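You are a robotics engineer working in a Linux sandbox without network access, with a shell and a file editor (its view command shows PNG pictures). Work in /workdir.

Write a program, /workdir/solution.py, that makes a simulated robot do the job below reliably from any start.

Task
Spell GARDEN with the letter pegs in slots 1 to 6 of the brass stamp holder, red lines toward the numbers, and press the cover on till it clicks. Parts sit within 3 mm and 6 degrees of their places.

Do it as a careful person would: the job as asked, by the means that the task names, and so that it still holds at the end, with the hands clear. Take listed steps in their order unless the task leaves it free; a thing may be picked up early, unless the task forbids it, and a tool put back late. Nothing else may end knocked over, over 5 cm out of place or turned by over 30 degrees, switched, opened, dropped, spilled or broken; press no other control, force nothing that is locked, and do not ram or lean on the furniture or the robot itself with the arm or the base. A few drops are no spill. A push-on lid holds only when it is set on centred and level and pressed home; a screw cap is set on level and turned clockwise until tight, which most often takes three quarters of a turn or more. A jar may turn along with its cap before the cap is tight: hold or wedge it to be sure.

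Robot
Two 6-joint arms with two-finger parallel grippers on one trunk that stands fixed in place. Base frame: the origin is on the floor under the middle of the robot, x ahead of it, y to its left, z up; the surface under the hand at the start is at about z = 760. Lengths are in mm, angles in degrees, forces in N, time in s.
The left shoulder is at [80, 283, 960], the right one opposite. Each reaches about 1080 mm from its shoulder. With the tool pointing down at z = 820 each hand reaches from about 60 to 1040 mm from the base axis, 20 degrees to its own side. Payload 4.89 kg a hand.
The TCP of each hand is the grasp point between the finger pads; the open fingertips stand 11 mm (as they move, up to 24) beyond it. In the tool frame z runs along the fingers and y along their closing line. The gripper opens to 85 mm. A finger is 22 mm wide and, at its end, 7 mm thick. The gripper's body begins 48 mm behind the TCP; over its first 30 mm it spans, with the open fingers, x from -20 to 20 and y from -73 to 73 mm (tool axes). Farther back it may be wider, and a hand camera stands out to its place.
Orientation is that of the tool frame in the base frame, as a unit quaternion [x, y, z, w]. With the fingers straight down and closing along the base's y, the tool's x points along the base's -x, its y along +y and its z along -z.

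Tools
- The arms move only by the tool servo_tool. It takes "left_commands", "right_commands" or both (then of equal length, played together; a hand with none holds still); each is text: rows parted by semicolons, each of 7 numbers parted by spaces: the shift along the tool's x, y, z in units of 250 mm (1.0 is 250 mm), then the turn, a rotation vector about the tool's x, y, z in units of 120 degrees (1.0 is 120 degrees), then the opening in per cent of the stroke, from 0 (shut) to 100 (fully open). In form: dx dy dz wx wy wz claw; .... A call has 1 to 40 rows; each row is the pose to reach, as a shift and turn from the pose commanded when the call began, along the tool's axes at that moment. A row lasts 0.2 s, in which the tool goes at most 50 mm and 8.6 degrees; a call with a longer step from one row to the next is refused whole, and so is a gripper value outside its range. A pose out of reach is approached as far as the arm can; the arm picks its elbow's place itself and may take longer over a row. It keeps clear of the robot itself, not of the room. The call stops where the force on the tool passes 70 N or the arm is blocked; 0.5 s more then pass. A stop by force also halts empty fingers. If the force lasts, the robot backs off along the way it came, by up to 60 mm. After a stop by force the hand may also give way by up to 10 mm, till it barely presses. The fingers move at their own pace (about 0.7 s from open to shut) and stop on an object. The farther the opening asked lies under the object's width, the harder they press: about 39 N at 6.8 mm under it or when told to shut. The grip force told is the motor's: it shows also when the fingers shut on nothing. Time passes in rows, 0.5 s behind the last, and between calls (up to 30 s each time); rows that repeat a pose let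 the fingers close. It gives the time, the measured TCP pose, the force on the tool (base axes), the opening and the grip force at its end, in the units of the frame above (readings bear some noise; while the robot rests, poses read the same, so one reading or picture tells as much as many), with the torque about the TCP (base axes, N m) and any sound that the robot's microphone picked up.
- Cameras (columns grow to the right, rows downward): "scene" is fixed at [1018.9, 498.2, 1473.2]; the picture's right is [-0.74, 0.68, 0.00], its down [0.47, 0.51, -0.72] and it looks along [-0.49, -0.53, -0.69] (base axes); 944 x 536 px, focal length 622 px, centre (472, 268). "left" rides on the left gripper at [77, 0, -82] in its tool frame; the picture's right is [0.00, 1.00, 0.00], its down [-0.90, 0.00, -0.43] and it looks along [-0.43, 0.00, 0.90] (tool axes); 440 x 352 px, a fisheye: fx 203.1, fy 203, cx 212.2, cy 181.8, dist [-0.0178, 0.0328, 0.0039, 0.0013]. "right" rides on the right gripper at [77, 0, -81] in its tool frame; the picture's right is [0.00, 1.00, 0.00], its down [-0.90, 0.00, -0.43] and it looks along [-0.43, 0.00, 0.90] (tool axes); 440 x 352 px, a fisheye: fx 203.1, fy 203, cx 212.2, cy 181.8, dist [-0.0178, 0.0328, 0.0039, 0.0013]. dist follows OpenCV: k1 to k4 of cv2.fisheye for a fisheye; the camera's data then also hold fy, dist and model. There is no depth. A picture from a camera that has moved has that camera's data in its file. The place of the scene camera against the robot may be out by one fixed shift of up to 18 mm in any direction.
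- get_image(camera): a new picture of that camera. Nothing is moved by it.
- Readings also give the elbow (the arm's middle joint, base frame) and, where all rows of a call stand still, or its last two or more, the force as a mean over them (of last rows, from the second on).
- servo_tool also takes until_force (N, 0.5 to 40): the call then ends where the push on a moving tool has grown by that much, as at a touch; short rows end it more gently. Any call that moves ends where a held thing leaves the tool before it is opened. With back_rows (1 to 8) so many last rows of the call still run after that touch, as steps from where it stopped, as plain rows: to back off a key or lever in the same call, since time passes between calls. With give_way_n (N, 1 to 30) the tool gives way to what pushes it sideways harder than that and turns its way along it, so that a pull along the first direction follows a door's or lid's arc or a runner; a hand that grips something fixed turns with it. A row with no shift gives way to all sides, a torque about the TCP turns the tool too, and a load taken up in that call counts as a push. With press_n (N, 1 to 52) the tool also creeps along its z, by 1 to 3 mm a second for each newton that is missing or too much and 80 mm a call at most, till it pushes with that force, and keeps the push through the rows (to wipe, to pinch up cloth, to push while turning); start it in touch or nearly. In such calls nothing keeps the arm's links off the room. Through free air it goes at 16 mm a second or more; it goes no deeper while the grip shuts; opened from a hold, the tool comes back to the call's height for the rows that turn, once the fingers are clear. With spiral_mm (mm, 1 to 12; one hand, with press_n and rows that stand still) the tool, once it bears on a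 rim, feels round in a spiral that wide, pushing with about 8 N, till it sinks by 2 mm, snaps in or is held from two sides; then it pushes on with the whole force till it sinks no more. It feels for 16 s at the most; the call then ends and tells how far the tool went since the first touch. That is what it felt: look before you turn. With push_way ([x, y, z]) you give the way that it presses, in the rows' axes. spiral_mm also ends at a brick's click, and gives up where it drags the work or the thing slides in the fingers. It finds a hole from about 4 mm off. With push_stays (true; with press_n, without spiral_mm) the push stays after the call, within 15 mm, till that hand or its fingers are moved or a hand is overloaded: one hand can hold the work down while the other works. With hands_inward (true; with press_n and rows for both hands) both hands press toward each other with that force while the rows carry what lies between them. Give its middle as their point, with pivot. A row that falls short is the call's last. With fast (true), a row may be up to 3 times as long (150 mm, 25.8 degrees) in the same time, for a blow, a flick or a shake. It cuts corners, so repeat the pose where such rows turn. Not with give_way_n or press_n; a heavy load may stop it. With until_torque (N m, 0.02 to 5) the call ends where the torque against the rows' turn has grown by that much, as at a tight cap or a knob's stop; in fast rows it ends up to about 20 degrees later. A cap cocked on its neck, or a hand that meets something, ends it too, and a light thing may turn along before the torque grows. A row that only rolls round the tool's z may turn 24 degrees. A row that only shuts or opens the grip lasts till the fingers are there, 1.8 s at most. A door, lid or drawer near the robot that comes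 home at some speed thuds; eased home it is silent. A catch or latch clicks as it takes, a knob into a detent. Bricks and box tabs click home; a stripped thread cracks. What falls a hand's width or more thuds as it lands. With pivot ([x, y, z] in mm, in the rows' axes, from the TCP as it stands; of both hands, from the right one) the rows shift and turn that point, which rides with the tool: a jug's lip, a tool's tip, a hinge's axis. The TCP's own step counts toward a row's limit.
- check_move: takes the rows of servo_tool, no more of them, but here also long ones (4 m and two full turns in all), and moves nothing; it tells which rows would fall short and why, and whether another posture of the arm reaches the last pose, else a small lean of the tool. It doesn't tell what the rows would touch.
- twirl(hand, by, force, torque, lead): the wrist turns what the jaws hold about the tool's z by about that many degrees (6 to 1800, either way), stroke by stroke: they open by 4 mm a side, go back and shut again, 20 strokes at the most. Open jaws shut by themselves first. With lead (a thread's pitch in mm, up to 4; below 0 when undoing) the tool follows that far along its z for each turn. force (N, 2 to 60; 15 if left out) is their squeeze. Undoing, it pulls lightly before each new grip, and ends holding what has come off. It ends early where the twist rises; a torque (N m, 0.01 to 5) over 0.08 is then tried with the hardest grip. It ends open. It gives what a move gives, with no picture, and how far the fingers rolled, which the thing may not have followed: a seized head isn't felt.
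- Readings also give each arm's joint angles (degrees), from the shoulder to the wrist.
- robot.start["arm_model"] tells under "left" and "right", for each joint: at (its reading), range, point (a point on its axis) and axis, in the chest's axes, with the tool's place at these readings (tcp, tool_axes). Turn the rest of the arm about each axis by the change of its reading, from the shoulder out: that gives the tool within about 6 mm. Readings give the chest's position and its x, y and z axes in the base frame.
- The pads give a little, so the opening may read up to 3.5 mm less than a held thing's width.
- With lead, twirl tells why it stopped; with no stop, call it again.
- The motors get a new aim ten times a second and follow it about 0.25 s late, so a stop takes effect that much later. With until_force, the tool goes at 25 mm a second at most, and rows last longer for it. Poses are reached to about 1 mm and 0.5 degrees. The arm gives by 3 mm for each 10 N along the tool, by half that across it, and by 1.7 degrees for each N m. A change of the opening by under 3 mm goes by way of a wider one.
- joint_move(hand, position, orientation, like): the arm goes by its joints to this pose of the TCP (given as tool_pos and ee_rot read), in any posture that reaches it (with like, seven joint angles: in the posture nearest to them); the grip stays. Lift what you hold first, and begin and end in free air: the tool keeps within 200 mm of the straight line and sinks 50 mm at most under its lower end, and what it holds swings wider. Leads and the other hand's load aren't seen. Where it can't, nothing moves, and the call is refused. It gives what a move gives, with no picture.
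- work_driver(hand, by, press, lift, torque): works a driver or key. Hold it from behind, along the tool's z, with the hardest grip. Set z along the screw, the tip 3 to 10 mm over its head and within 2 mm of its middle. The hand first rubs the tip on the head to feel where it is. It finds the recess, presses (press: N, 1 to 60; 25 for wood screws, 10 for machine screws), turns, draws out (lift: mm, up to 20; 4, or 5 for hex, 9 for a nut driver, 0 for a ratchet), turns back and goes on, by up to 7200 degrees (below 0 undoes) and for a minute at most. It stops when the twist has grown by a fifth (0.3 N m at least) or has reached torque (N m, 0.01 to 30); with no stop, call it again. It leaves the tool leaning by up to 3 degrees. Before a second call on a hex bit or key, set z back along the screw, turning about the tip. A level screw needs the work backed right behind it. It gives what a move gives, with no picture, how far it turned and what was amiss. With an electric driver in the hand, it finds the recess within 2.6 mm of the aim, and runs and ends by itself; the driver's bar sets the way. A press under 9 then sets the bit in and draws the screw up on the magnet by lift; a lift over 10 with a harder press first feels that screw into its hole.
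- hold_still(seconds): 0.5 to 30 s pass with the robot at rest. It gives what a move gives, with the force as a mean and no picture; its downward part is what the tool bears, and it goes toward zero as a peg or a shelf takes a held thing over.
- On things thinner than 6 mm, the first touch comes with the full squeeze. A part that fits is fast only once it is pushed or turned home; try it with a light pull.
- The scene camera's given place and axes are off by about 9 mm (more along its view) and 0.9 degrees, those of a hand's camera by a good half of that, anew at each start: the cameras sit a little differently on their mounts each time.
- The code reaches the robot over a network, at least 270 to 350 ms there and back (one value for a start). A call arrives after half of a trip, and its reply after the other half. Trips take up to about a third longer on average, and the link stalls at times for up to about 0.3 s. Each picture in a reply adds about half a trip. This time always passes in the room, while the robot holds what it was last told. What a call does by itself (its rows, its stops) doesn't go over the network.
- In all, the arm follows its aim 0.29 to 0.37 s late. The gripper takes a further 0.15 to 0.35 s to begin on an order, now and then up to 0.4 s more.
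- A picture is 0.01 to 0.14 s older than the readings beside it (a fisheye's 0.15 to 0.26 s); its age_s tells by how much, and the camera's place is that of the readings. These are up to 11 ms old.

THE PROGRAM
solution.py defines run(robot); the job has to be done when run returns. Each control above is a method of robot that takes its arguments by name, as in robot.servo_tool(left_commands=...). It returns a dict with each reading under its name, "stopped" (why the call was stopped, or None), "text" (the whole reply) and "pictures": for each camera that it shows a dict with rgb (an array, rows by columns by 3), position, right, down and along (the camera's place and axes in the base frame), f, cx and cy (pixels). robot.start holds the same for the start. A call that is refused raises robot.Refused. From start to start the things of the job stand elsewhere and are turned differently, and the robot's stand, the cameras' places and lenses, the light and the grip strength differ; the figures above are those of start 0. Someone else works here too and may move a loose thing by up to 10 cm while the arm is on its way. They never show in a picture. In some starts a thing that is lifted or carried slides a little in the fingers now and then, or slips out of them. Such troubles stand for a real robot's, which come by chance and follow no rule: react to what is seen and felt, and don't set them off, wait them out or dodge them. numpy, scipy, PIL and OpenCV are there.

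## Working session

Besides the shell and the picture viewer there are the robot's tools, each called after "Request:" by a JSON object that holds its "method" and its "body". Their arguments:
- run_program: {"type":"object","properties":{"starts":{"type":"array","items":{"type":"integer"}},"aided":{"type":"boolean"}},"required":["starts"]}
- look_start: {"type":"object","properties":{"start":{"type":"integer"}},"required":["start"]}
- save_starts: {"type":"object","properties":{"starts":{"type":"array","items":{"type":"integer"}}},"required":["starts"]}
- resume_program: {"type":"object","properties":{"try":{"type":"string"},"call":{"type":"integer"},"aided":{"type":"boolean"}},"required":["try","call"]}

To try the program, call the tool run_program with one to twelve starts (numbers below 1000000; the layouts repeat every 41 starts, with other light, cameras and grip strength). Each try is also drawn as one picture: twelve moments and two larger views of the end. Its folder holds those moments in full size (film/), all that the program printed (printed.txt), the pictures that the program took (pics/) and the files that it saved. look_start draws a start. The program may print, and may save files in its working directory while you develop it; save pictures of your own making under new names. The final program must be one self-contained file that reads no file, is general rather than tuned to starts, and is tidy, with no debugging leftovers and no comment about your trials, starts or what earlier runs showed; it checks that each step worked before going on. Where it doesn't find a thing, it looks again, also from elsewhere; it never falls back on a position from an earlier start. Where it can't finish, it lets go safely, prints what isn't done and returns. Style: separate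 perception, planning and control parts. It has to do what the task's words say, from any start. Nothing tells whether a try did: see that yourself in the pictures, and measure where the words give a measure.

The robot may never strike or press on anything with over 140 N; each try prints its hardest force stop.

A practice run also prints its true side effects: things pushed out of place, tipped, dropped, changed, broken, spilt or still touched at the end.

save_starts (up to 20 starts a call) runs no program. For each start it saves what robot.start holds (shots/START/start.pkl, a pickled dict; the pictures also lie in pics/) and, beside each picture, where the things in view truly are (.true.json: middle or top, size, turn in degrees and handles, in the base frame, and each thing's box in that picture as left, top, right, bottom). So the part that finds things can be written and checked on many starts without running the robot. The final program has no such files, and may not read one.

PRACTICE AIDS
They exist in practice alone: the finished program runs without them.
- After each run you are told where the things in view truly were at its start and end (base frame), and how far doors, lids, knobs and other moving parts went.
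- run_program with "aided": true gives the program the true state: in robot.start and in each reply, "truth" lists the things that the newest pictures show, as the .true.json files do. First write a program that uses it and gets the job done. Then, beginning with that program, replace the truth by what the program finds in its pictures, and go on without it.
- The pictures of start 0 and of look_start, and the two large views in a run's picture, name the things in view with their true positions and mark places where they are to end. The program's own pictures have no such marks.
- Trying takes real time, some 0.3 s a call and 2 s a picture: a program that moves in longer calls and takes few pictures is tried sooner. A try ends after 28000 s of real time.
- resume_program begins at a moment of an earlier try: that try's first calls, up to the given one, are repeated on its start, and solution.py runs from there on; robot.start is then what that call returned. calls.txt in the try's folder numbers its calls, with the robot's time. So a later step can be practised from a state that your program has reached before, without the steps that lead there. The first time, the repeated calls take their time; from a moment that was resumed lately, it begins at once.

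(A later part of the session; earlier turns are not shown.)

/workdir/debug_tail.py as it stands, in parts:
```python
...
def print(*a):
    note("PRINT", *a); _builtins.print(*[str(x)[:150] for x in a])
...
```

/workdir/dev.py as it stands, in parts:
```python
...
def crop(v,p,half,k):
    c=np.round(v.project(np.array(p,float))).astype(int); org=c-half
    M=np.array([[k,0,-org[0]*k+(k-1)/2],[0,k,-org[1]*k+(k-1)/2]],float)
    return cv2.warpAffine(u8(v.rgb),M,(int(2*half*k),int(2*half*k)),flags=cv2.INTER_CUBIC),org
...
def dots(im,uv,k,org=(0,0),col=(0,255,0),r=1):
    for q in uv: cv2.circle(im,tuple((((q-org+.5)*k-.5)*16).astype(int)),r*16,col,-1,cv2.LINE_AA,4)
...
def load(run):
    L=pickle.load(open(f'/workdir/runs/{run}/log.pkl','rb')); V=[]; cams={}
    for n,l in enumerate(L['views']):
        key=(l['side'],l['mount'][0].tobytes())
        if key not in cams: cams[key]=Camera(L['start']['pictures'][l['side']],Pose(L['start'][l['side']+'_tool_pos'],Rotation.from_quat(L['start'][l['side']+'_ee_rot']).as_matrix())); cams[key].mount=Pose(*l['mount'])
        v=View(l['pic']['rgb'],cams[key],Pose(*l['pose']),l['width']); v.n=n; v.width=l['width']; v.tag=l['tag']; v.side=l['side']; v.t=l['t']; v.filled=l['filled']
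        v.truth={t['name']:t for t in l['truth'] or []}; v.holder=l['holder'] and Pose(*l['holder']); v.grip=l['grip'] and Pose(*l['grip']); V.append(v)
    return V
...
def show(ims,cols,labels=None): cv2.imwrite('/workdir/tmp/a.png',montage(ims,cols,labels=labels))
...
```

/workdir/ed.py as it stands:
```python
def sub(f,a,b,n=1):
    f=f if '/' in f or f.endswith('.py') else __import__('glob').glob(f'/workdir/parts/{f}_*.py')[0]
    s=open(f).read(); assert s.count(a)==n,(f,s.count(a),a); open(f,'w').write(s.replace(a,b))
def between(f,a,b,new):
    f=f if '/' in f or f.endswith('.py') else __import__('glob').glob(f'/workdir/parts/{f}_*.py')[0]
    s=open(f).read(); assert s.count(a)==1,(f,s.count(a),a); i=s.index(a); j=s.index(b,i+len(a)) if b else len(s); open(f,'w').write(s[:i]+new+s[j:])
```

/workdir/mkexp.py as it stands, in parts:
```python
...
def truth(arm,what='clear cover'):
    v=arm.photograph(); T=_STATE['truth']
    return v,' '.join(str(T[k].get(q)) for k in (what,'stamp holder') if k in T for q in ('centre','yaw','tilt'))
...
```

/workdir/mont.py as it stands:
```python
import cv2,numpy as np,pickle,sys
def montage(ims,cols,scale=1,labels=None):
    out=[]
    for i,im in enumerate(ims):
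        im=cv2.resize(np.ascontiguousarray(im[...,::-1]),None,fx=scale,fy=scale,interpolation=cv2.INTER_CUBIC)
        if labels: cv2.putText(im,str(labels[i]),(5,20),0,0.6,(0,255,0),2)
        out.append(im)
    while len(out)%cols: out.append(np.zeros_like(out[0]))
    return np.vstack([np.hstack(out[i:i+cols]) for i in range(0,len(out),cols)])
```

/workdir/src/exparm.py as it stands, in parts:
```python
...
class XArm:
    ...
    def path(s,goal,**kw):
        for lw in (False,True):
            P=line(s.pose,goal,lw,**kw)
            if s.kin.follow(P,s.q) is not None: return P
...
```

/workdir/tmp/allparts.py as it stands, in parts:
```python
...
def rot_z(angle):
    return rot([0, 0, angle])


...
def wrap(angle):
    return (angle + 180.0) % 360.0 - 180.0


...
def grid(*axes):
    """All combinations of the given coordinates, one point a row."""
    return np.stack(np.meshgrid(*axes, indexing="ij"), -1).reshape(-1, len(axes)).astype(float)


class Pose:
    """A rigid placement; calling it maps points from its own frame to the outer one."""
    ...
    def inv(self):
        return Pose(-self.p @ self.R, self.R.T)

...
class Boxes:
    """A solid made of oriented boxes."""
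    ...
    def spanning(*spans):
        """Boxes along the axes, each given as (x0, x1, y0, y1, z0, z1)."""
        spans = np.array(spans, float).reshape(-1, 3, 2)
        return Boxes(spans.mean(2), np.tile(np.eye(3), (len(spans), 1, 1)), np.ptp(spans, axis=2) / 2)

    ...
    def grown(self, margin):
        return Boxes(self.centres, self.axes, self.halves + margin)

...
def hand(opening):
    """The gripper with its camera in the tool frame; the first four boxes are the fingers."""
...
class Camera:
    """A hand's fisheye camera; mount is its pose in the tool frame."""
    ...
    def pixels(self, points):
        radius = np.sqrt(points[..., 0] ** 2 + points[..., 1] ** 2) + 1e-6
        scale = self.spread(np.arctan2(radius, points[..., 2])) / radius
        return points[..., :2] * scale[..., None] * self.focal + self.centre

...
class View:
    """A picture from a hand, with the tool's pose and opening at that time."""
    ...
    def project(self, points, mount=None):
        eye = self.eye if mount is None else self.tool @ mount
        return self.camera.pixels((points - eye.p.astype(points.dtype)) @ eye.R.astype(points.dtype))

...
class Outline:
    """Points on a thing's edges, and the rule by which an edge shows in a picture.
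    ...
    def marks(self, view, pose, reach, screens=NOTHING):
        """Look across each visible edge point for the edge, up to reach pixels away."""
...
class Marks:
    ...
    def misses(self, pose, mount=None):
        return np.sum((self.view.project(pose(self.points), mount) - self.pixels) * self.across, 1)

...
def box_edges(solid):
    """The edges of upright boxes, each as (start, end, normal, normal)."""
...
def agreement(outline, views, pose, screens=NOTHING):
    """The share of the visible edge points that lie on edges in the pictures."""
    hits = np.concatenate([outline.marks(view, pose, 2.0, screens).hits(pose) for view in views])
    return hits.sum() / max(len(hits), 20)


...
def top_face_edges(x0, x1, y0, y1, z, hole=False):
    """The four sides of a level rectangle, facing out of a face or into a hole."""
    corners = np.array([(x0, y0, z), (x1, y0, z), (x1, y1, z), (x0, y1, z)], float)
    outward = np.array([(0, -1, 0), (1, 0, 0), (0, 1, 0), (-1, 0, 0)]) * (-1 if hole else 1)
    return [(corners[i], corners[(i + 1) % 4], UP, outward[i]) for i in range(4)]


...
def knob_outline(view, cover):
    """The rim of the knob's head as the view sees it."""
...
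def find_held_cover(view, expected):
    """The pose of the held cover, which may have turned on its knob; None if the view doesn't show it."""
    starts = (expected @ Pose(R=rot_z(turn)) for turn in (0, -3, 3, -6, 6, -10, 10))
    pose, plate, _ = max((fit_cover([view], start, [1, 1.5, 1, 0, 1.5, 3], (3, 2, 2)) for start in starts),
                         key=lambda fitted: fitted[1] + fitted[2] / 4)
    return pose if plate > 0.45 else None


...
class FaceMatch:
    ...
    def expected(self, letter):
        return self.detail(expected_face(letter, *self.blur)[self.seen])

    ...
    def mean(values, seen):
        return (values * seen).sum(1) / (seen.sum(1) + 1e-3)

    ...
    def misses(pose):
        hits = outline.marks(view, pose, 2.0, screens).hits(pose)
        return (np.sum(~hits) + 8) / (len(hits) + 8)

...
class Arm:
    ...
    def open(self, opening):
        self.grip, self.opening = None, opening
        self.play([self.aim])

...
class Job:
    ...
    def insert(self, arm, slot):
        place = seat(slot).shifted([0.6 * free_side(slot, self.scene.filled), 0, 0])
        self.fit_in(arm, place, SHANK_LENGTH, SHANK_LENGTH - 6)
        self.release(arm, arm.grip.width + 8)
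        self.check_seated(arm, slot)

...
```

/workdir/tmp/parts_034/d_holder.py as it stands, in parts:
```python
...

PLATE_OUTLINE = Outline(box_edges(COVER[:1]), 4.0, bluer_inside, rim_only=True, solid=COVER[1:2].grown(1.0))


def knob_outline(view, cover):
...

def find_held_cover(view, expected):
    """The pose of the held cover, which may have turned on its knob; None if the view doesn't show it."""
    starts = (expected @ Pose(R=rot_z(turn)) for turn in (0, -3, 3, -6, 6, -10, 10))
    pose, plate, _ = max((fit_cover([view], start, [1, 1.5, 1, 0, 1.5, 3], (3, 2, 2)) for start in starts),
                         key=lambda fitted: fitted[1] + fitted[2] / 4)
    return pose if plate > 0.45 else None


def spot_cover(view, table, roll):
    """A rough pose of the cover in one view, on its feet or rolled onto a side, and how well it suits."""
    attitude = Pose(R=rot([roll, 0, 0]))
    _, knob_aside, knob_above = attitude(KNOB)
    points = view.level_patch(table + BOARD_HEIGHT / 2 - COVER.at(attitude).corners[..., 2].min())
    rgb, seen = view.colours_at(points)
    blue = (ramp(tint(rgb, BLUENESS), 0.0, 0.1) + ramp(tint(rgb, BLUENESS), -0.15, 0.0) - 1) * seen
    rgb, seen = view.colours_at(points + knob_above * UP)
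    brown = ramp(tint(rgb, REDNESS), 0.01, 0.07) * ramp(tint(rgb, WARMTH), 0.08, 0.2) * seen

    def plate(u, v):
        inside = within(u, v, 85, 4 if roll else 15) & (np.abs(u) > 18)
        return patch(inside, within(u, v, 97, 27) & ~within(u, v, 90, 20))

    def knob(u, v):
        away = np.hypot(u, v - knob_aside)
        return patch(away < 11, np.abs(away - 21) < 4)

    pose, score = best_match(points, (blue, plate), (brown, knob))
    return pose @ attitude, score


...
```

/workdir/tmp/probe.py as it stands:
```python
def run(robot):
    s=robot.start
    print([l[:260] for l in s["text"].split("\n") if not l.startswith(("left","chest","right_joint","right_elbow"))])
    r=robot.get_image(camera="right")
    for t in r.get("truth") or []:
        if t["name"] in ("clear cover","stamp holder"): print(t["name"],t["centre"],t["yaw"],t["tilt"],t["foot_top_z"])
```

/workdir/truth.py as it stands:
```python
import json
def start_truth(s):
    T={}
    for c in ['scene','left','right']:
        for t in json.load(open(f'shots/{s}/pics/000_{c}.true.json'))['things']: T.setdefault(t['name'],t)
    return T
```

```bash
cd /workdir && for r in 019_start42 023_start69 023_start74; do echo == $r; grep -n "until_force': 5}" -B9 -A3 runs/$r/notes.txt | cut -c1-230 | tail -16; done; grep -c "heard: snap" runs/0[23]*/notes.txt | grep ":2"
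```

```text
== 019_start42
253- 382.3      . right 12 {'until_force': 40} [626.4   0.1 830.2] err [-2.22  3.04 17.06] F [-3.9, 2.0, 2.5] M [-0.02, 0.0, 0.04] w 23.8 37.1 ['stopped in row 12 (right hand): the force on the tool changed by as much as was asked
254- 386.1        TRUE stamp holder [628.0, 6.0, 777.0] yaw 172.0 tilt 0 [760.0, 795.0]
255- 386.1        TRUE letter g peg [682.0, -4.0, 779.0] yaw 172.0 tilt 0 [761.0, 798.0]
256- 386.1        TRUE letter a peg [660.0, -1.0, 779.0] yaw 172.0 tilt 0 [761.0, 798.0]
257- 386.1        TRUE letter r peg [639.0, 2.0, 779.0] yaw 172.0 tilt 0 [761.0, 798.0]
258- 386.1        TRUE letter d peg [617.0, 5.0, 779.0] yaw 172.0 tilt 0 [761.0, 798.0]
259- 386.1        TRUE letter e peg [595.0, 8.0, 779.0] yaw 172.0 tilt 0 [761.0, 798.0]
260- 386.1        TRUE letter n peg [574.0, 11.0, 779.0] yaw 172.0 tilt 0 [761.0, 798.0]
261- 386.1        TRUE clear cover [630.0, -5.0, 826.0] yaw 177.0 tilt 0 [801.0, 852.0]
262: 386.1      . right 14 {'until_force': 5} [629.7  -4.  851.2] err [ 1.08 -1.06  0.73] F [-0.2, -0.7, -0.8] M [0.03, 0.02, -0.02] w 23.8 38.0 []
263- 386.1  PRINT set_cover: the cover does not click
264- 386.1  > put_down [right]
265- 389.4       TRUE clear cover [664.0, -89.0, 847.0] yaw 178.0 tilt 1 [820.0, 874.0]
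== 023_start69
296- 420.2     view63 right press_on/fit_in/sight_cover [702.8 -44.6 855.4]
297- 420.2     < find_held_cover <[700.94 -43.7  824.42] yaw 37.3 z[-0.01 -0.01  1.  ]> cpu 0.2
298- 420.2     < track_holder <[702.54 -44.36 780.58] yaw -143.0 z[0. 0. 1.]> cpu 0.0
299- 423.9         TRUE clear cover [704.0, -43.0, 814.0] yaw -144.0 tilt 4 [783.0, 846.0]
300- 423.9       . right 12 {'until_force': 8} [706.3 -43.6 843.9] err [ 1.69  1.48 12.35] F [0.5, 0.6, -0.2] M [-0.01, 0.02, -0.02] w 24.1 31.7 ['stopped in row 11 (right hand): the force on the tool changed by as much as was ask
301- 426.1      . right 12 {'until_force': 12} [705.9 -43.5 843.6] err [ 1.29  1.58 17.05] F [-0.5, 1.2, -0.7] M [0.04, -0.06, 0.02] w 24.1 31.4 ['stopped in row 7 (right hand): the force on the tool changed by as much as was aske
302- 429.9        TRUE clear cover [703.0, -42.0, 813.0] yaw -144.0 tilt 5 [780.0, 846.0]
303- 429.9      . right 15 {'until_force': 25} [706.  -43.6 837.5] err [ 1.39  1.48 15.28] F [0.1, 0.8, 1.3] M [-0.06, 0.11, 0.01] w 24.1 32.0 ['stopped in row 15 (right hand): the force on the tool changed by as much as was asked
304- 433.6      . right 14 {'until_force': 40} [706.2 -43.6 837. ] err [ 1.59  1.48 19.78] F [-4.5, -0.2, 36.8] M [-0.22, 0.57, 0.01] w 24.5 31.7 []
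305: 435.6      . right 12 {'until_force': 5} [706.2 -43.6 837.2] err [  1.59   1.48 -17.35] F [1.3, 0.5, 1.4] M [-0.07, 0.08, 0.01] w 24.2 31.4 ['stopped in row 6 (right hand): the force on the tool changed by as much as was aske
306- 437.2      . right 1 {} [706.  -43.5 836.1] err [-0.18  0.12 -1.1 ] F [0.9, -0.2, 1.0] M [-0.03, 0.04, 0.02] w 40.4 0.0 []
307- 438.7  > restore [S]
308- 438.7  > restore [T]
== 023_start74
358- 569.7         TRUE clear cover [655.0, 83.0, 819.0] yaw 148.0 tilt 1 [793.0, 845.0]
359- 569.7       . right 11 {'until_force': 8} [655.   84.  849.8] err [-0.36  1.15 17.63] F [-0.7, 1.1, 0.0] M [-0.02, -0.04, 0.04] w 24.1 19.3 ['stopped in row 8 (right hand): the force on the tool changed by as much as was aske
360- 573.3         TRUE clear cover [654.0, 84.0, 814.0] yaw 148.0 tilt 4 [782.0, 846.0]
361- 573.3       . right 3 {'press_n': 10, 'spiral_mm': 4} [652.6  85.9 844.3] err [-2.76  3.05 -5.5 ] F [0.2, -0.5, 0.3] M [-0.02, -0.03, -0.01] w 24.1 19.6 ['the right tool went since the first touch: [-2.8, 1.9, -5.7]', 'stoppe
362- 575.4        TRUE clear cover [654.0, 85.0, 814.0] yaw 148.0 tilt 5 [782.0, 846.0]
363- 575.4      . right 12 {'until_force': 12} [652.9  86.3 844.1] err [-2.46  3.45 16.93] F [0.9, 0.3, 1.3] M [-0.06, -0.17, 0.0] w 24.1 19.7 ['stopped in row 7 (right hand): the force on the tool changed by as much as was asked;
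364- 578.9      . right 15 {'until_force': 25} [653.1  86.2 839. ] err [-2.26  3.35 16.16] F [-3.1, 2.5, -1.4] M [-0.02, -0.1, 0.09] w 24.1 19.5 ['stopped in row 14 (right hand): the force on the tool changed by as much as was ask
365- 582.9        TRUE clear cover [655.0, 85.0, 813.0] yaw 148.0 tilt 6 [780.0, 846.0]
366- 582.9      . right 15 {'until_force': 40} [653.9  86.4 837.8] err [-1.46  3.55 19.96] F [-13.0, 6.3, 33.2] M [-0.16, 0.03, 0.0] w 24.1 19.3 []
367: 584.7      . right 12 {'until_force': 5} [653.5  86.3 837.7] err [ -1.86   3.45 -17.47] F [-3.0, 0.5, -0.4] M [-0.06, -0.07, 0.05] w 24.1 19.8 ['stopped in row 5 (right hand): the force on the tool changed by as much as was a
368- 586.2        TRUE clear cover [654.0, 85.0, 813.0] yaw 148.0 tilt 5 [780.0, 846.0]
369- 586.2      . right 1 {} [655.   86.3 837. ] err [ 1.11 -0.12 -0.69] F [0.1, -0.6, 0.3] M [-0.06, 0.0, 0.01] w 39.5 0.1 []
370- 587.8  > restore [B]
runs/026_start74/notes.txt:2
runs/027_start74/notes.txt:2
runs/028_start69/notes.txt:2
```

```bash
cd /workdir && cat > tmp/hc.py <<'E'
from dev import *
import allparts as A
def held_views():
    H=pickle.load(open('tmp/heldcovers.pkl','rb')); out=[]; cams={}
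    for l in H:
        key=l['run']
        if key not in cams:
            c=l['cam']; pic=dict(right=[1,0,0],down=[0,1,0],along=[0,0,1],position=[0,0,0],f=c['focal'][0],fy=c['focal'][1],cx=c['centre'][0],cy=c['centre'][1],dist=c['dist'],rgb=l['rgb'])
            cams[key]=Camera(pic,Pose())
            cams[key].rays=None
        import copy
        cam=copy.copy(cams[key]); cam.mount=Pose(*l['mount'])
        v=View.__new__(View); v.camera=cam; v.tool=Pose(*l['tool']); v.gripper=hand(round(l['width']))[:7].grown(0.5); v.rgb8=l['rgb']
        v.run,v.n,v.grip,v.truth,v.holder=l['run'],l['n'],Pose(*l['grip']),l['truth'],Pose(*l['holder'])
        out.append(v)
    return out
def each(V):
    for v in V:
        v.rgb=v.rgb8.astype(np.float32); yield v; del v.rgb
E
cat > tmp/c3.py <<'E'
sys_path=__import__('sys').path.insert(0,'tmp')
from hc import *
V=held_views(); rows=[]
for v in each(V):
    exp=v.tool@v.grip.inv(); p=find_held_cover(v,exp)
    if not p or not v.truth: print(v.run,v.n,'none',p is None); continue
    dy=wrap(2*(p.yaw-v.truth['yaw']))/2
    rows.append((dy,p.p[2]+1-v.truth['centre'][2],*(p.inv()(np.array(v.truth['centre'],float)))[:2]))
    if abs(dy)>1.2 or abs(rows[-1][1])>2: print(v.run,v.n,np.array(rows[-1]),v.truth['tilt'])
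r=np.array(rows); print(r.mean(0),r.std(0))
E
time PYTHONPATH=.:$PYTHONPATH python tmp/c3.py
```

```text
023_start65 67 [ 1.22 -0.79 -0.07 -1.06] 0
026_start74 1 [-1.22 -1.05  0.28 -1.29] 0
026_start74 23 [-1.2  -0.72 -0.14 -0.39] 3
026_start74 33 [-1.44 -1.01  0.08 -1.2 ] 1
030_start102 84 [-0.28 -2.36 -0.49  0.74] 0
031_start111 56 [ 1.22 -0.23 -0.85  1.11] 1
[-0.2  -0.47 -0.05 -0.25] [0.5  0.47 0.51 0.79]
real	0m37.429s
user	0m36.198s
sys	0m0.330s
```

```bash
cd /workdir && cat > tmp/c4.py <<'E'
sys_path=__import__('sys').path.insert(0,'tmp')
from hc import *
V=held_views(); ims=[]; labs=[]
sel=[V[i] for i in range(3,len(V),19)]
for v in each(sel):
    exp=v.tool@v.grip.inv(); p=find_held_cover(v,exp)
    if not p: continue
    im,org=crop(v,p.p,140,3); im=im[300:520].copy()
    ims.append(np.uint8(255*(im/255.)**0.8)); labs.append(f'{v.run} {v.n}')
show(ims,2,labs)
E
PYTHONPATH=.:$PYTHONPATH python tmp/c4.py; grep -h "heard: snap" runs/0[123]*/notes.txt | grep -o "{[^}]*}" | sort | uniq -c
```

```text
     17 {'press_n': 10, 'spiral_mm': 4}
      1 {'press_n': 4}
      1 {'until_force': 6}
     64 {'until_force': 8}
```

View /workdir/tmp/a.png

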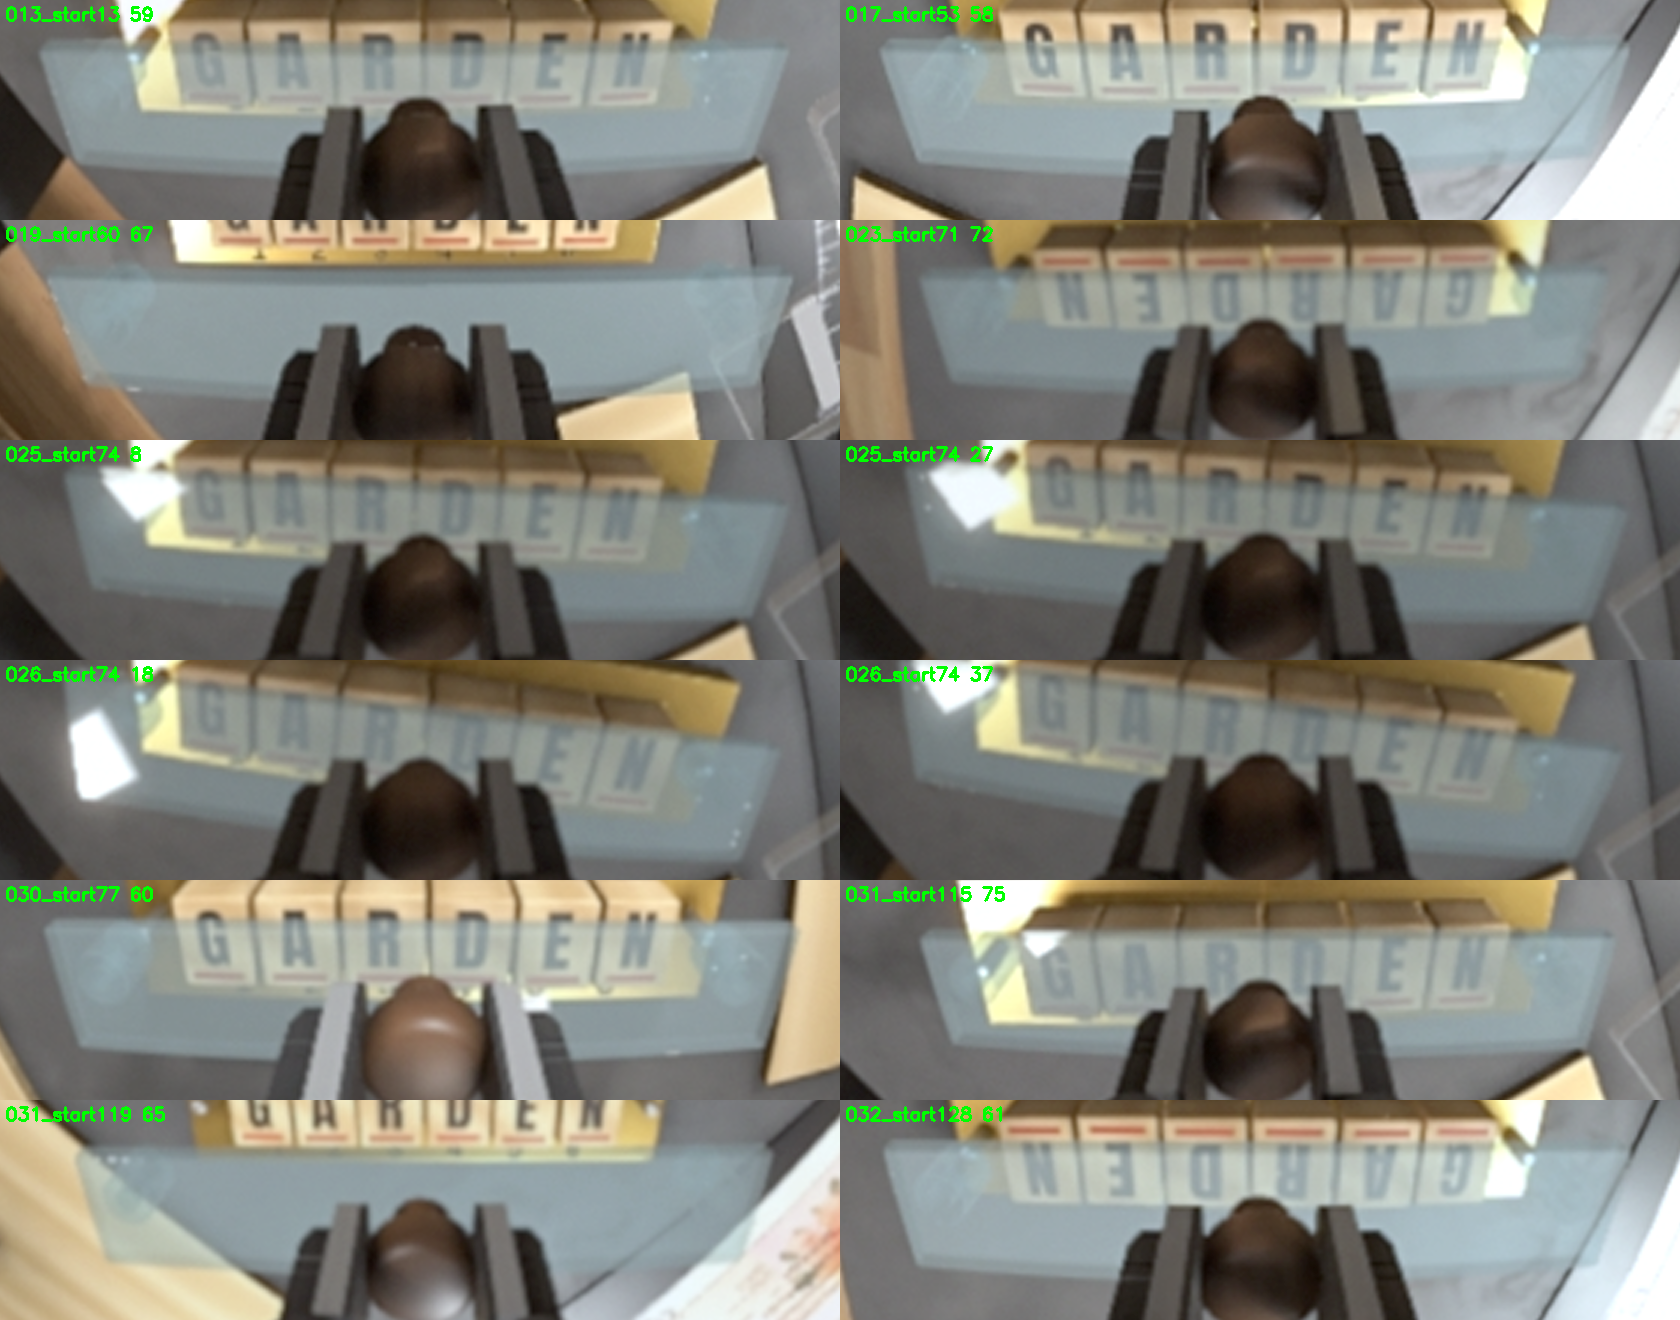

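```bash
cd /workdir && cat >> tmp/hc.py <<'E'
def extra_views():
    from PIL import Image
    V=load('037_start1026'); ref=V[55]; cam=ref.camera; out=[]
    for n in (193,195):
        f='runs/036_start1026/pics/%d_right.png'%n
        j=json.load(open(f.replace('.png','.json')))
        eye=Pose(j['position'],Rotation.from_matrix(np.array([j['right'],j['down'],j['along']]).T).as_matrix())
        v=View(np.array(Image.open(f).convert('RGB')),cam,eye@cam.given_mount.inv(),23.7); v.run='036_start1026'; v.n=n; v.grip=ref.grip; v.truth=None; v.rgb8=u8(v.rgb); out.append(v)
    for v in V[55:57]:
        v.rgb8=u8(v.rgb); v.run='037_start1026'; v.truth=v.truth['clear cover']; out.append(v)
    return out
def judge(V,finder,verbose=True):
    rows=[]; pairs=[]; last=None; none=0
    for v in each(V):
        exp=v.tool@v.grip.inv(); p=finder(v,exp)
        if not p: none+=1; print('   none',v.run,v.n); last=None; continue
        g=p.inv()@v.tool
        if last and last[0].run==v.run and last[0].n==v.n-1 and v.run[:3] not in ('025','026'):
            d=np.r_[(g.p-last[1].p),wrap(g.yaw-last[1].yaw)]; pairs.append(d)
            if verbose and abs(d[3])>0.9: print('   pair',v.run,v.n,d)
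        last=v,g
        if v.truth:
            dy=wrap(2*(p.yaw-v.truth['yaw']))/2
            rows.append((dy,p.p[2]+1-v.truth['centre'][2],*(p.inv()(np.array(v.truth['centre'],float)))[:2]))
            if verbose and (abs(dy)>1.2 or abs(rows[-1][1])>2): print('  ',v.run,v.n,np.array(rows[-1]),v.truth['tilt'])
        if '1026' in v.run: print('  ',v.run,v.n,p.p,'%.1f'%p.yaw)
    r=np.array(rows); print('err yaw z x y: mean',r.mean(0),'sd',r.std(0),'pairs sd',np.std(pairs,0),'max',np.abs(pairs).max(0),len(pairs),'none',none)
E
cat > tmp/c5.py <<'E'
import sys; sys.path.insert(0,'tmp')
from hc import *
V=held_views()+extra_views()
print('base'); judge(V,find_held_cover)
TOP=Outline(top_face_edges(-87,87,-17,17,0)[::2],4.0,brighter_inside,solid=COVER[1:2].grown(1.0))
def mk(outlines,spread,reaches,w):
    def f(view,expected):
        def fitted(turn):
            pose=fit(expected@Pose(R=rot_z(turn)),spread,reaches,lambda at,reach:[o.marks(view,at,reach) for o in outlines+[knob_outline(view,at)]])
            return agreement(PLATE_OUTLINE,[view],pose),agreement(TOP,[view],pose),pose
        a,b,pose=max(map(fitted,(0,-3,3,-6,6,-10,10)),key=lambda e:e[0]+w*e[1])
        return pose if a>0.45 else None
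    return f
print('both'); judge(V,mk([PLATE_OUTLINE,TOP],[1,1.5,1,0,1.5,3],(3,2,2),0.7))
print('both narrow'); judge(V,mk([PLATE_OUTLINE,TOP],[1,1.5,1,0,1.5,3],(3,2,1.25,1.25),0.7))
E
time PYTHONPATH=.:$PYTHONPATH python tmp/c5.py
```

```text
base
   pair 017_start53 58 [ 0.44 -1.06 -0.19 -1.22]
   pair 019_start61 68 [ 0.04 -0.95 -0.16  0.96]
   pair 019_start64 86 [-1.9   1.11 -0.57 -0.99]
   023_start65 67 [ 1.22 -0.79 -0.07 -1.06] 0
   pair 023_start65 68 [ 0.18  1.09 -0.6   1.13]
   pair 023_start72 66 [-0.47  0.19  0.14  1.37]
   026_start74 1 [-1.22 -1.05  0.28 -1.29] 0
   026_start74 23 [-1.2  -0.72 -0.14 -0.39] 3
   026_start74 33 [-1.44 -1.01  0.08 -1.2 ] 1
   030_start102 84 [-0.28 -2.36 -0.49  0.74] 0
   pair 030_start78 78 [ 0.59 -1.5  -0.38 -1.48]
   031_start111 56 [ 1.22 -0.23 -0.85  1.11] 1
   pair 031_start115 75 [-0.58  1.   -0.49 -1.08]
   pair 031_start116 68 [-2.2  -0.22 -2.23 -3.14]
   pair 031_start116 69 [ 0.78 -0.08 -0.92 -1.4 ]
   pair 031_start116 72 [ 0.54 -0.21 -0.52 -1.  ]
   pair 032_start123 295 [ 1.22 -0.02  0.96  3.85]
   pair 033_start123 76 [1.08 0.02 0.77 4.19]
   037_start1026 55 [626.08   5.64 858.64] 172.7
   037_start1026 56 [626.17   4.77 823.18] 171.3
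   036_start1026 193 [625.73   3.67 859.05] 172.2
   036_start1026 195 [625.5    2.89 823.  ] 171.5
   037_start1026 55 [626.08   5.64 858.64] 172.7
   037_start1026 56 [626.17   4.77 823.18] 171.3
err yaw z x y: mean [-0.2  -0.48 -0.05 -0.25] sd [0.5  0.48 0.51 0.79] pairs sd [0.63 0.56 0.42 0.86] max [2.41 1.5  2.23 4.19] 87 none 0
both
   pair 017_start53 58 [ 0.94 -0.84 -0.14 -1.05]
   none 019_start42 55
   none 019_start60 67
   019_start64 85 [-2.26 -0.37 -1.27 -0.72] 0
   pair 019_start64 86 [ 2.2   1.22 -0.47 -2.39]
   pair 023_start69 63 [ 0.84 -0.58 -0.12 -1.1 ]
   030_start102 84 [-0.18 -2.33 -0.7   0.31] 0
   031_start111 56 [ 1.37 -0.25 -0.45  0.89] 1
   pair 031_start111 57 [-0.14 -0.45  0.46  0.96]
   pair 031_start116 68 [-0.27 -0.08 -2.3  -2.57]
   pair 031_start116 69 [ 1.19 -0.18 -0.93 -1.28]
   pair 031_start116 72 [ 0.47 -0.2  -0.48 -1.07]
   pair 032_start123 295 [1.81 0.02 1.03 3.78]
   pair 033_start123 76 [1.13 0.14 0.86 4.25]
   037_start1026 55 [626.04   5.72 858.61] 173.8
   037_start1026 56 [626.13   5.44 823.47] 172.2
   036_start1026 193 [625.75   3.84 859.07] 173.5
   036_start1026 195 [625.57   3.65 823.41] 172.5
   037_start1026 55 [626.04   5.72 858.61] 173.8
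   037_start1026 56 [626.13   5.44 823.47] 172.2
err yaw z x y: mean [-0.01 -0.45 -0.08 -0.08] sd [0.41 0.47 0.49 0.58] pairs sd [0.61 0.44 0.46 0.82] max [2.2  1.45 2.3  4.25] 85 none 2
both narrow
   pair 017_start53 58 [ 1.07 -0.88 -0.18 -1.17]
   none 019_start42 55
   none 019_start60 67
   019_start64 85 [-2.26 -0.31 -1.38 -0.78] 0
   pair 019_start64 86 [ 2.53  1.25 -0.39 -2.45]
   030_start102 84 [-0.39 -2.18 -0.97  0.28] 0
   031_start111 56 [ 1.46 -0.16 -0.12  1.  ] 1
   pair 031_start111 57 [-0.61 -0.52  0.54  0.99]
   pair 031_start116 68 [-2.11 -0.2  -2.25 -3.1 ]
   pair 031_start116 69 [ 0.88 -0.14 -0.92 -1.41]
   pair 031_start116 71 [ 0.79 -1.14 -0.08 -0.91]
   pair 031_start116 72 [ 0.57 -0.23 -0.5  -1.02]
   pair 032_start123 295 [ 1.   -0.19  0.88  4.18]
   pair 033_start123 76 [1.08 0.07 0.85 4.19]
   037_start1026 55 [626.06   5.77 858.66] 173.1
   037_start1026 56 [626.27   5.59 823.59] 172.2
   pair 037_start1028 74 [-0.68 -0.11  1.1  -0.92]
   037_start1028 74 [ 1.29 -0.93 -0.06 -0.3 ] 0
   036_start1026 193 [625.81   3.92 859.12] 173.4
   036_start1026 195 [626.01   3.82 823.67] 172.4
   037_start1026 55 [626.06   5.77 858.66] 173.1
   037_start1026 56 [626.27   5.59 823.59] 172.2
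err yaw z x y: mean [ 0.01 -0.45 -0.07 -0.06] sd [0.41 0.46 0.5  0.57] pairs sd [0.69 0.46 0.43 0.87] max [2.53 1.36 2.25 4.19] 85 none 2
real	2m8.817s
user	2m5.768s
sys	0m0.486s
```

```bash
cd /workdir && cat > tmp/c6.py <<'E'
import sys; sys.path.insert(0,'tmp')
from hc import *
V=[v for v in held_views() if (v.run,v.n) in (('019_start42',55),('019_start60',67),('019_start64',85),('031_start111',56),('030_start102',84),('017_start53',58))]
TOP=Outline(top_face_edges(-87,87,-17,17,0)[::2],4.0,brighter_inside,solid=COVER[1:2].grown(1.0))
ims=[];labs=[]
for v in each(V):
    exp=v.tool@v.grip.inv(); print(v.run,v.n,'true',v.truth['centre'],v.truth['yaw'],v.truth['tilt'],'exp',exp.p,'%.1f'%exp.yaw,exp.R[:,2])
    res=[]
    for dy in (0,-2.5,2.5):
      for turn in (0,-3,3,-6,6):
        pose=fit(exp@Pose([0,dy,0],rot_z(turn)),[1,1.5,1,0,1.5,3],(3,2,2),lambda at,reach:[o.marks(v,at,reach) for o in [PLATE_OUTLINE,TOP,knob_outline(v,at)]])
        res.append((agreement(PLATE_OUTLINE,[v],pose),agreement(TOP,[v],pose),agreement(knob_outline(v,pose),[v],pose),dy,turn,pose))
    res.sort(key=lambda e:-e[0]-0.7*e[1])
    for r in res[:4]+[e for e in res if e[3]==0][:1]: print('   %.2f %.2f %.2f'%r[:3],r[3:5],r[5].p,'%.1f'%r[5].yaw)
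    pose=res[0][5]
    im,org=crop(v,pose.p,140,3); im=im[300:520].copy(); org=org+[0,100]
    for o,c in ((PLATE_OUTLINE,(0,255,0)),(TOP,(255,255,0))):
        m=o.marks(v,pose,2.0); dots(im,v.project(pose(m.points)),3,org,(255,0,0)); dots(im,m.pixels[m.weight>0],3,org,c)
    ims.append(im); labs.append(f'{v.run} {v.n}')
show(ims,2,labs)
E
time PYTHONPATH=.:$PYTHONPATH python tmp/c6.py
```

```text
017_start53 58 true [638.0, 169.0, 824.0] 24.0 1 exp [637.99 169.22 823.19] 24.9 [-0.  0.  1.]
   0.86 0.91 0.35 (2.5, 0) [638.13 168.7  823.39] 24.9
   0.86 0.89 0.25 (0, 3) [637.8  168.52 823.38] 25.0
   0.84 0.89 0.25 (-2.5, 0) [637.94 168.54 823.39] 24.9
   0.84 0.89 0.25 (-2.5, 3) [637.83 168.5  823.34] 25.1
   0.86 0.89 0.25 (0, 3) [637.8  168.52 823.38] 25.0
019_start42 55 true [626.0, 3.0, 824.0] 177.0 1 exp [626.09   7.93 821.86] 173.2 [0. 0. 1.]
   0.89 0.96 0.35 (2.5, 3) [626.07   2.62 822.27] 176.8
   0.86 0.74 0.35 (2.5, 0) [626.03   2.9  822.33] 176.5
   0.83 0.53 0.30 (2.5, 6) [626.49   3.06 822.28] 177.2
   0.39 0.33 0.20 (2.5, -3) [624.67   5.9  822.51] 173.9
   0.30 0.40 0.10 (0, 3) [626.23   8.81 822.24] 175.6
019_start60 67 true [653.0, -61.0, 862.0] 158.0 1 exp [652.7  -61.41 860.32] 158.0 [0. 0. 1.]
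   0.39 0.98 0.35 (0, 0) [653.24 -62.31 860.58] 158.0
   0.39 0.98 0.35 (0, 3) [653.23 -62.33 860.56] 158.1
   0.39 0.98 0.35 (2.5, 0) [653.22 -62.32 860.56] 158.0
   0.39 0.98 0.35 (2.5, -3) [653.27 -62.33 860.56] 158.0
   0.39 0.98 0.35 (0, 0) [653.24 -62.31 860.58] 158.0
019_start64 85 true [658.0, -44.0, 860.0] -59.0 0 exp [658.25 -43.94 856.3 ] 118.4 [ 0. -0.  1.]
   0.83 0.60 0.30 (-2.5, 6) [658.5  -43.18 858.46] 120.8
   0.83 0.57 0.30 (-2.5, 3) [658.45 -43.14 858.46] 120.8
   0.78 0.55 0.30 (-2.5, 0) [656.76 -43.26 858.64] 118.8
   0.80 0.51 0.30 (0, -3) [656.77 -43.25 858.63] 118.7
   0.80 0.51 0.30 (0, -3) [656.77 -43.25 858.63] 118.7
030_start102 84 true [637.0, -104.0, 825.0] -87.0 0 exp [ 637.07 -103.88  822.72] 92.6 [0. 0. 1.]
   0.77 0.43 0.30 (-2.5, -3) [ 637.4  -103.29  821.7 ] 92.7
   0.75 0.45 0.45 (-2.5, 3) [ 637.59 -103.54  821.58] 93.1
   0.72 0.45 0.40 (-2.5, 0) [ 637.34 -103.03  821.6 ] 92.7
   0.72 0.43 0.35 (0, 3) [ 637.26 -103.28  821.67] 92.8
   0.72 0.43 0.35 (0, 3) [ 637.26 -103.28  821.67] 92.8
031_start111 56 true [671.0, 4.0, 861.0] 102.0 1 exp [671.67   4.9  858.6 ] 102.5 [ 0.01 -0.    1.  ]
   0.76 0.38 0.30 (-2.5, 0) [671.83   4.73 859.63] 103.3
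   0.75 0.33 0.25 (0, 3) [671.76   4.64 859.75] 103.4
   0.73 0.36 0.25 (-2.5, 3) [671.79   4.65 859.8 ] 103.3
   0.79 0.25 0.20 (2.5, 0) [670.92   4.8  859.65] 102.4
   0.75 0.33 0.25 (0, 3) [671.76   4.64 859.75] 103.4
real	0m4.491s
user	0m4.157s
sys	0m0.370s
```

View /workdir/tmp/a.png

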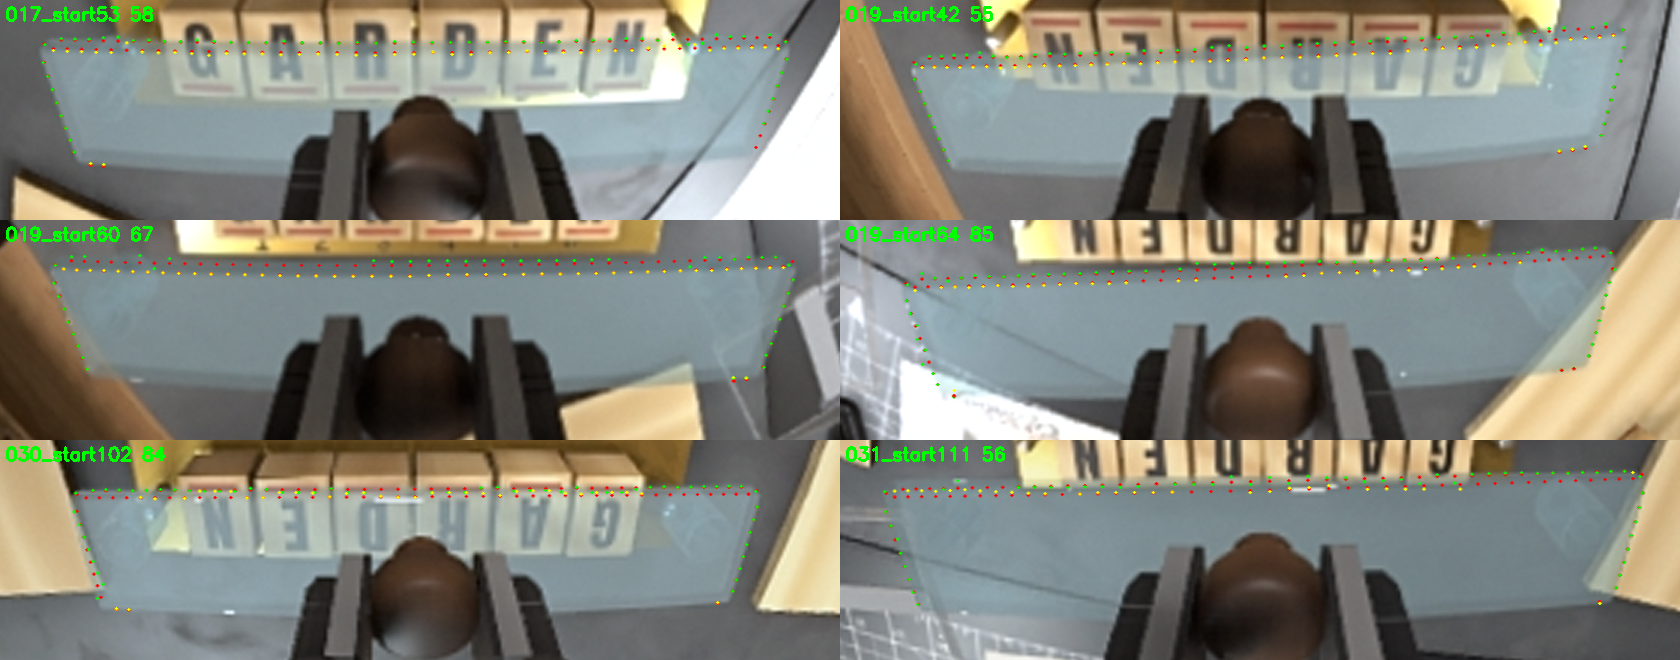

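```bash
cd /workdir && cat > tmp/c7.py <<'E'
import sys; sys.path.insert(0,'tmp')
from hc import *
V=[v for v in held_views() if v.run[:3] not in ('025','026')][::2]
for thick in (4,4.5,5,5.5,6):
  for half,hl in ((17,87),):
    P=Outline(box_edges(Boxes.spanning((-hl,hl,-half,half,-thick,0))),4.0,bluer_inside,rim_only=True,solid=COVER[1:2].grown(1.0))
    TOP=Outline(top_face_edges(-hl,hl,-half,half,0)[::2],4.0,brighter_inside,solid=COVER[1:2].grown(1.0))
    R=[]
    for v in each(V):
        exp=v.tool@v.grip.inv(); res=[]
        for turn in (0,-3,3):
            pose=fit(exp@Pose(R=rot_z(turn)),[1,1.5,1,0,1.5,3],(3,2,2),lambda at,reach:[o.marks(v,at,reach) for o in [P,TOP,knob_outline(v,at)]])
            res.append((agreement(P,[v],pose),agreement(TOP,[v],pose),pose))
        a,b,pose=max(res,key=lambda e:e[0]+.7*e[1])
        m=P.marks(v,pose,2.0); t=TOP.marks(v,pose,2.0); fr=(np.abs(m.points[:,0])<86.9)&(m.weight>0.3)&(m.points[:,2]<-1)
        sg=np.sign(pose.inv()(v.eye.p)[1]); ft=(t.weight>.3)&(t.points[:,1]*sg>0)
        if a>.45 and v.truth: 
            e=pose.inv()(np.array(v.truth['centre'],float))
            R.append((a,b,np.median(m.misses(pose)[fr]),np.median(t.misses(pose)[ft]),wrap(2*(pose.yaw-v.truth['yaw']))/2,e[1]*sg,e[2]-1))
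    R=np.array(R); print(thick,half,len(R),len(V),np.nanmean(R,0),np.nanstd(R,0))
E
time PYTHONPATH=.:$PYTHONPATH python tmp/c7.py 2>&1 | grep -v Warn
```

```text
4 17 80 81 [ 0.86  0.7  -0.09  0.07  0.05  0.46  0.4 ] [0.11 0.22 0.22 0.43 0.52 0.47 0.54]
4.5 17 80 81 [ 0.87  0.72  0.01 -0.06  0.04  0.63  0.44] [0.11 0.21 0.18 0.29 0.49 0.46 0.54]
5 17 80 81 [ 0.88  0.73  0.13 -0.21  0.01  0.8   0.49] [0.11 0.21 0.19 0.25 0.51 0.46 0.54]
5.5 17 80 81 [ 0.87  0.73  0.24 -0.4  -0.02  0.94  0.52] [0.12 0.21 0.2  0.3  0.56 0.48 0.54]
6 17 80 81 [ 0.85  0.69  0.38 -0.57 -0.03  1.1   0.56] [0.13 0.24 0.21 0.31 0.51 0.49 0.54]
real	0m32.488s
user	0m31.795s
sys	0m0.339s
```

```bash
cd /workdir && cp -r parts tmp/parts_before_039 && python - <<'E'
from ed import *
between('d','def find_held_cover','def spot_cover','''def find_held_cover(view, expected):
    """The pose of the held cover, which may have turned or slid in the fingers; None if the view doesn't show it.

    So close by, the near side of the plate shows as a band, and both edges of that band are fitted.
    """
    def measure(at, reach):
        return [outline.marks(view, at, reach) for outline in (PLATE_OUTLINE, PLATE_TOP, knob_outline(view, at))]

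    def rating(pose):
        return 0.6 * agreement(PLATE_OUTLINE, [view], pose) + 0.4 * agreement(PLATE_TOP, [view], pose)

    starts = (expected @ Pose([0, aside, 0], rot_z(turn))
              for aside, turn in grid((0, -2.5, 2.5), (0, -3, 3, -6, 6, -10, 10)))
    pose = max((fit(start, [1, 1.5, 1, 0, 1.5, 3], (3, 2, 2), measure) for start in starts), key=rating)
    return pose if rating(pose) > 0.45 else None


''')
sub('d','''rim_only=True, solid=COVER[1:2].grown(1.0))
''','''rim_only=True, solid=COVER[1:2].grown(1.0))
PLATE_TOP = Outline(top_face_edges(-87, 87, -17, 17, 0)[::2], 4.0, brighter_inside, solid=COVER[1:2].grown(1.0))
''')
E
cat ed.py; grep -n "def find_held_cover" -B3 -A20 parts/d_holder.py
cat > tmp/c5.py <<'E'
import sys; sys.path.insert(0,'tmp')
from hc import *
V=held_views()+extra_views(); RT=[]
def f(v,e):
    p=find_held_cover(v,e)
    if p: RT.append((0.6*agreement(PLATE_OUTLINE,[v],p)+0.4*agreement(PLATE_TOP,[v],p),v.run,v.n))
    return p
judge(V,f); print(sorted(RT)[:12])
E
time PYTHONPATH=.:$PYTHONPATH python tmp/c5.py
```

```text
def sub(f,a,b,n=1):
    f=f if '/' in f or f.endswith('.py') else __import__('glob').glob(f'/workdir/parts/{f}_*.py')[0]
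    s=open(f).read(); assert s.count(a)==n,(f,s.count(a),a); open(f,'w').write(s.replace(a,b))
def between(f,a,b,new):
    f=f if '/' in f or f.endswith('.py') else __import__('glob').glob(f'/workdir/parts/{f}_*.py')[0]
    s=open(f).read(); assert s.count(a)==1,(f,s.count(a),a); i=s.index(a); j=s.index(b,i+len(a)) if b else len(s); open(f,'w').write(s[:i]+new+s[j:])
126-    return pose, np.sqrt(plate * knob)
127-
128-
129:def find_held_cover(view, expected):
130-    """The pose of the held cover, which may have turned or slid in the fingers; None if the view doesn't show it.
131-
132-    So close by, the near side of the plate shows as a band, and both edges of that band are fitted.
133-    """
134-    def measure(at, reach):
135-        return [outline.marks(view, at, reach) for outline in (PLATE_OUTLINE, PLATE_TOP, knob_outline(view, at))]
136-
137-    def rating(pose):
138-        return 0.6 * agreement(PLATE_OUTLINE, [view], pose) + 0.4 * agreement(PLATE_TOP, [view], pose)
139-
140-    starts = (expected @ Pose([0, aside, 0], rot_z(turn))
141-              for aside, turn in grid((0, -2.5, 2.5), (0, -3, 3, -6, 6, -10, 10)))
142-    pose = max((fit(start, [1, 1.5, 1, 0, 1.5, 3], (3, 2, 2), measure) for start in starts), key=rating)
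143-    return pose if rating(pose) > 0.45 else None
144-
145-
146-def spot_cover(view, table, roll):
147-    """A rough pose of the cover in one view, on its feet or rolled onto a side, and how well it suits."""
148-    attitude = Pose(R=rot([roll, 0, 0]))
149-    _, knob_aside, knob_above = attitude(KNOB)
   pair 013_start36 59 [-1.94  0.09 -0.03 -1.2 ]
   pair 017_start53 58 [ 0.4  -0.88 -0.15 -0.92]
   030_start102 84 [-0.33 -2.3  -0.69  0.45] 0
   pair 030_start78 78 [ 0.61 -1.54 -0.57 -1.46]
   031_start111 56 [ 1.27 -0.37 -0.52  0.99] 1
   pair 031_start116 68 [-0.27 -0.08 -2.3  -2.57]
   pair 031_start116 69 [ 1.04 -0.21 -0.88 -1.34]
   pair 031_start116 72 [ 0.47 -0.2  -0.48 -1.07]
   pair 032_start123 295 [ 1.53 -0.05  0.99  3.82]
   pair 033_start123 76 [1.13 0.14 0.86 4.25]
   037_start1026 55 [626.04   5.72 858.61] 173.8
   037_start1026 56 [626.1    5.57 823.57] 172.2
   none 037_start1028 73
   036_start1026 193 [625.99   4.11 859.15] 173.0
   036_start1026 195 [625.92   3.77 823.61] 172.4
   037_start1026 55 [626.04   5.72 858.61] 173.8
   037_start1026 56 [626.1    5.57 823.57] 172.2
err yaw z x y: mean [-0.02 -0.46 -0.06 -0.06] sd [0.4  0.47 0.48 0.6 ] pairs sd [0.55 0.46 0.43 0.79] max [1.94 1.54 2.3  4.25] 86 none 1
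[(np.float64(0.4740489130434783), '031_start118', 59), (np.float64(0.5258064516129033), '037_start1028', 74), (np.float64(0.5411326378539494), '017_start51', 70), (np.float64(0.5466666666666666), '031_start114', 68), (np.float64(0.5502454991816694), '032_start133', 72), (np.float64(0.5684053651266766), '037_start1026', 55), (np.float64(0.5684053651266766), '037_start1026', 55), (np.float64(0.5873323397913561), '036_start1026', 193), (np.float64(0.5879365079365079), '030_start78', 77), (np.float64(0.6005434782608695), '032_start129', 66), (np.float64(0.6053030303030303), '019_start61', 67), (np.float64(0.6082539682539682), '031_start111', 56)]
real	1m58.855s
user	1m57.205s
sys	0m0.604s
```

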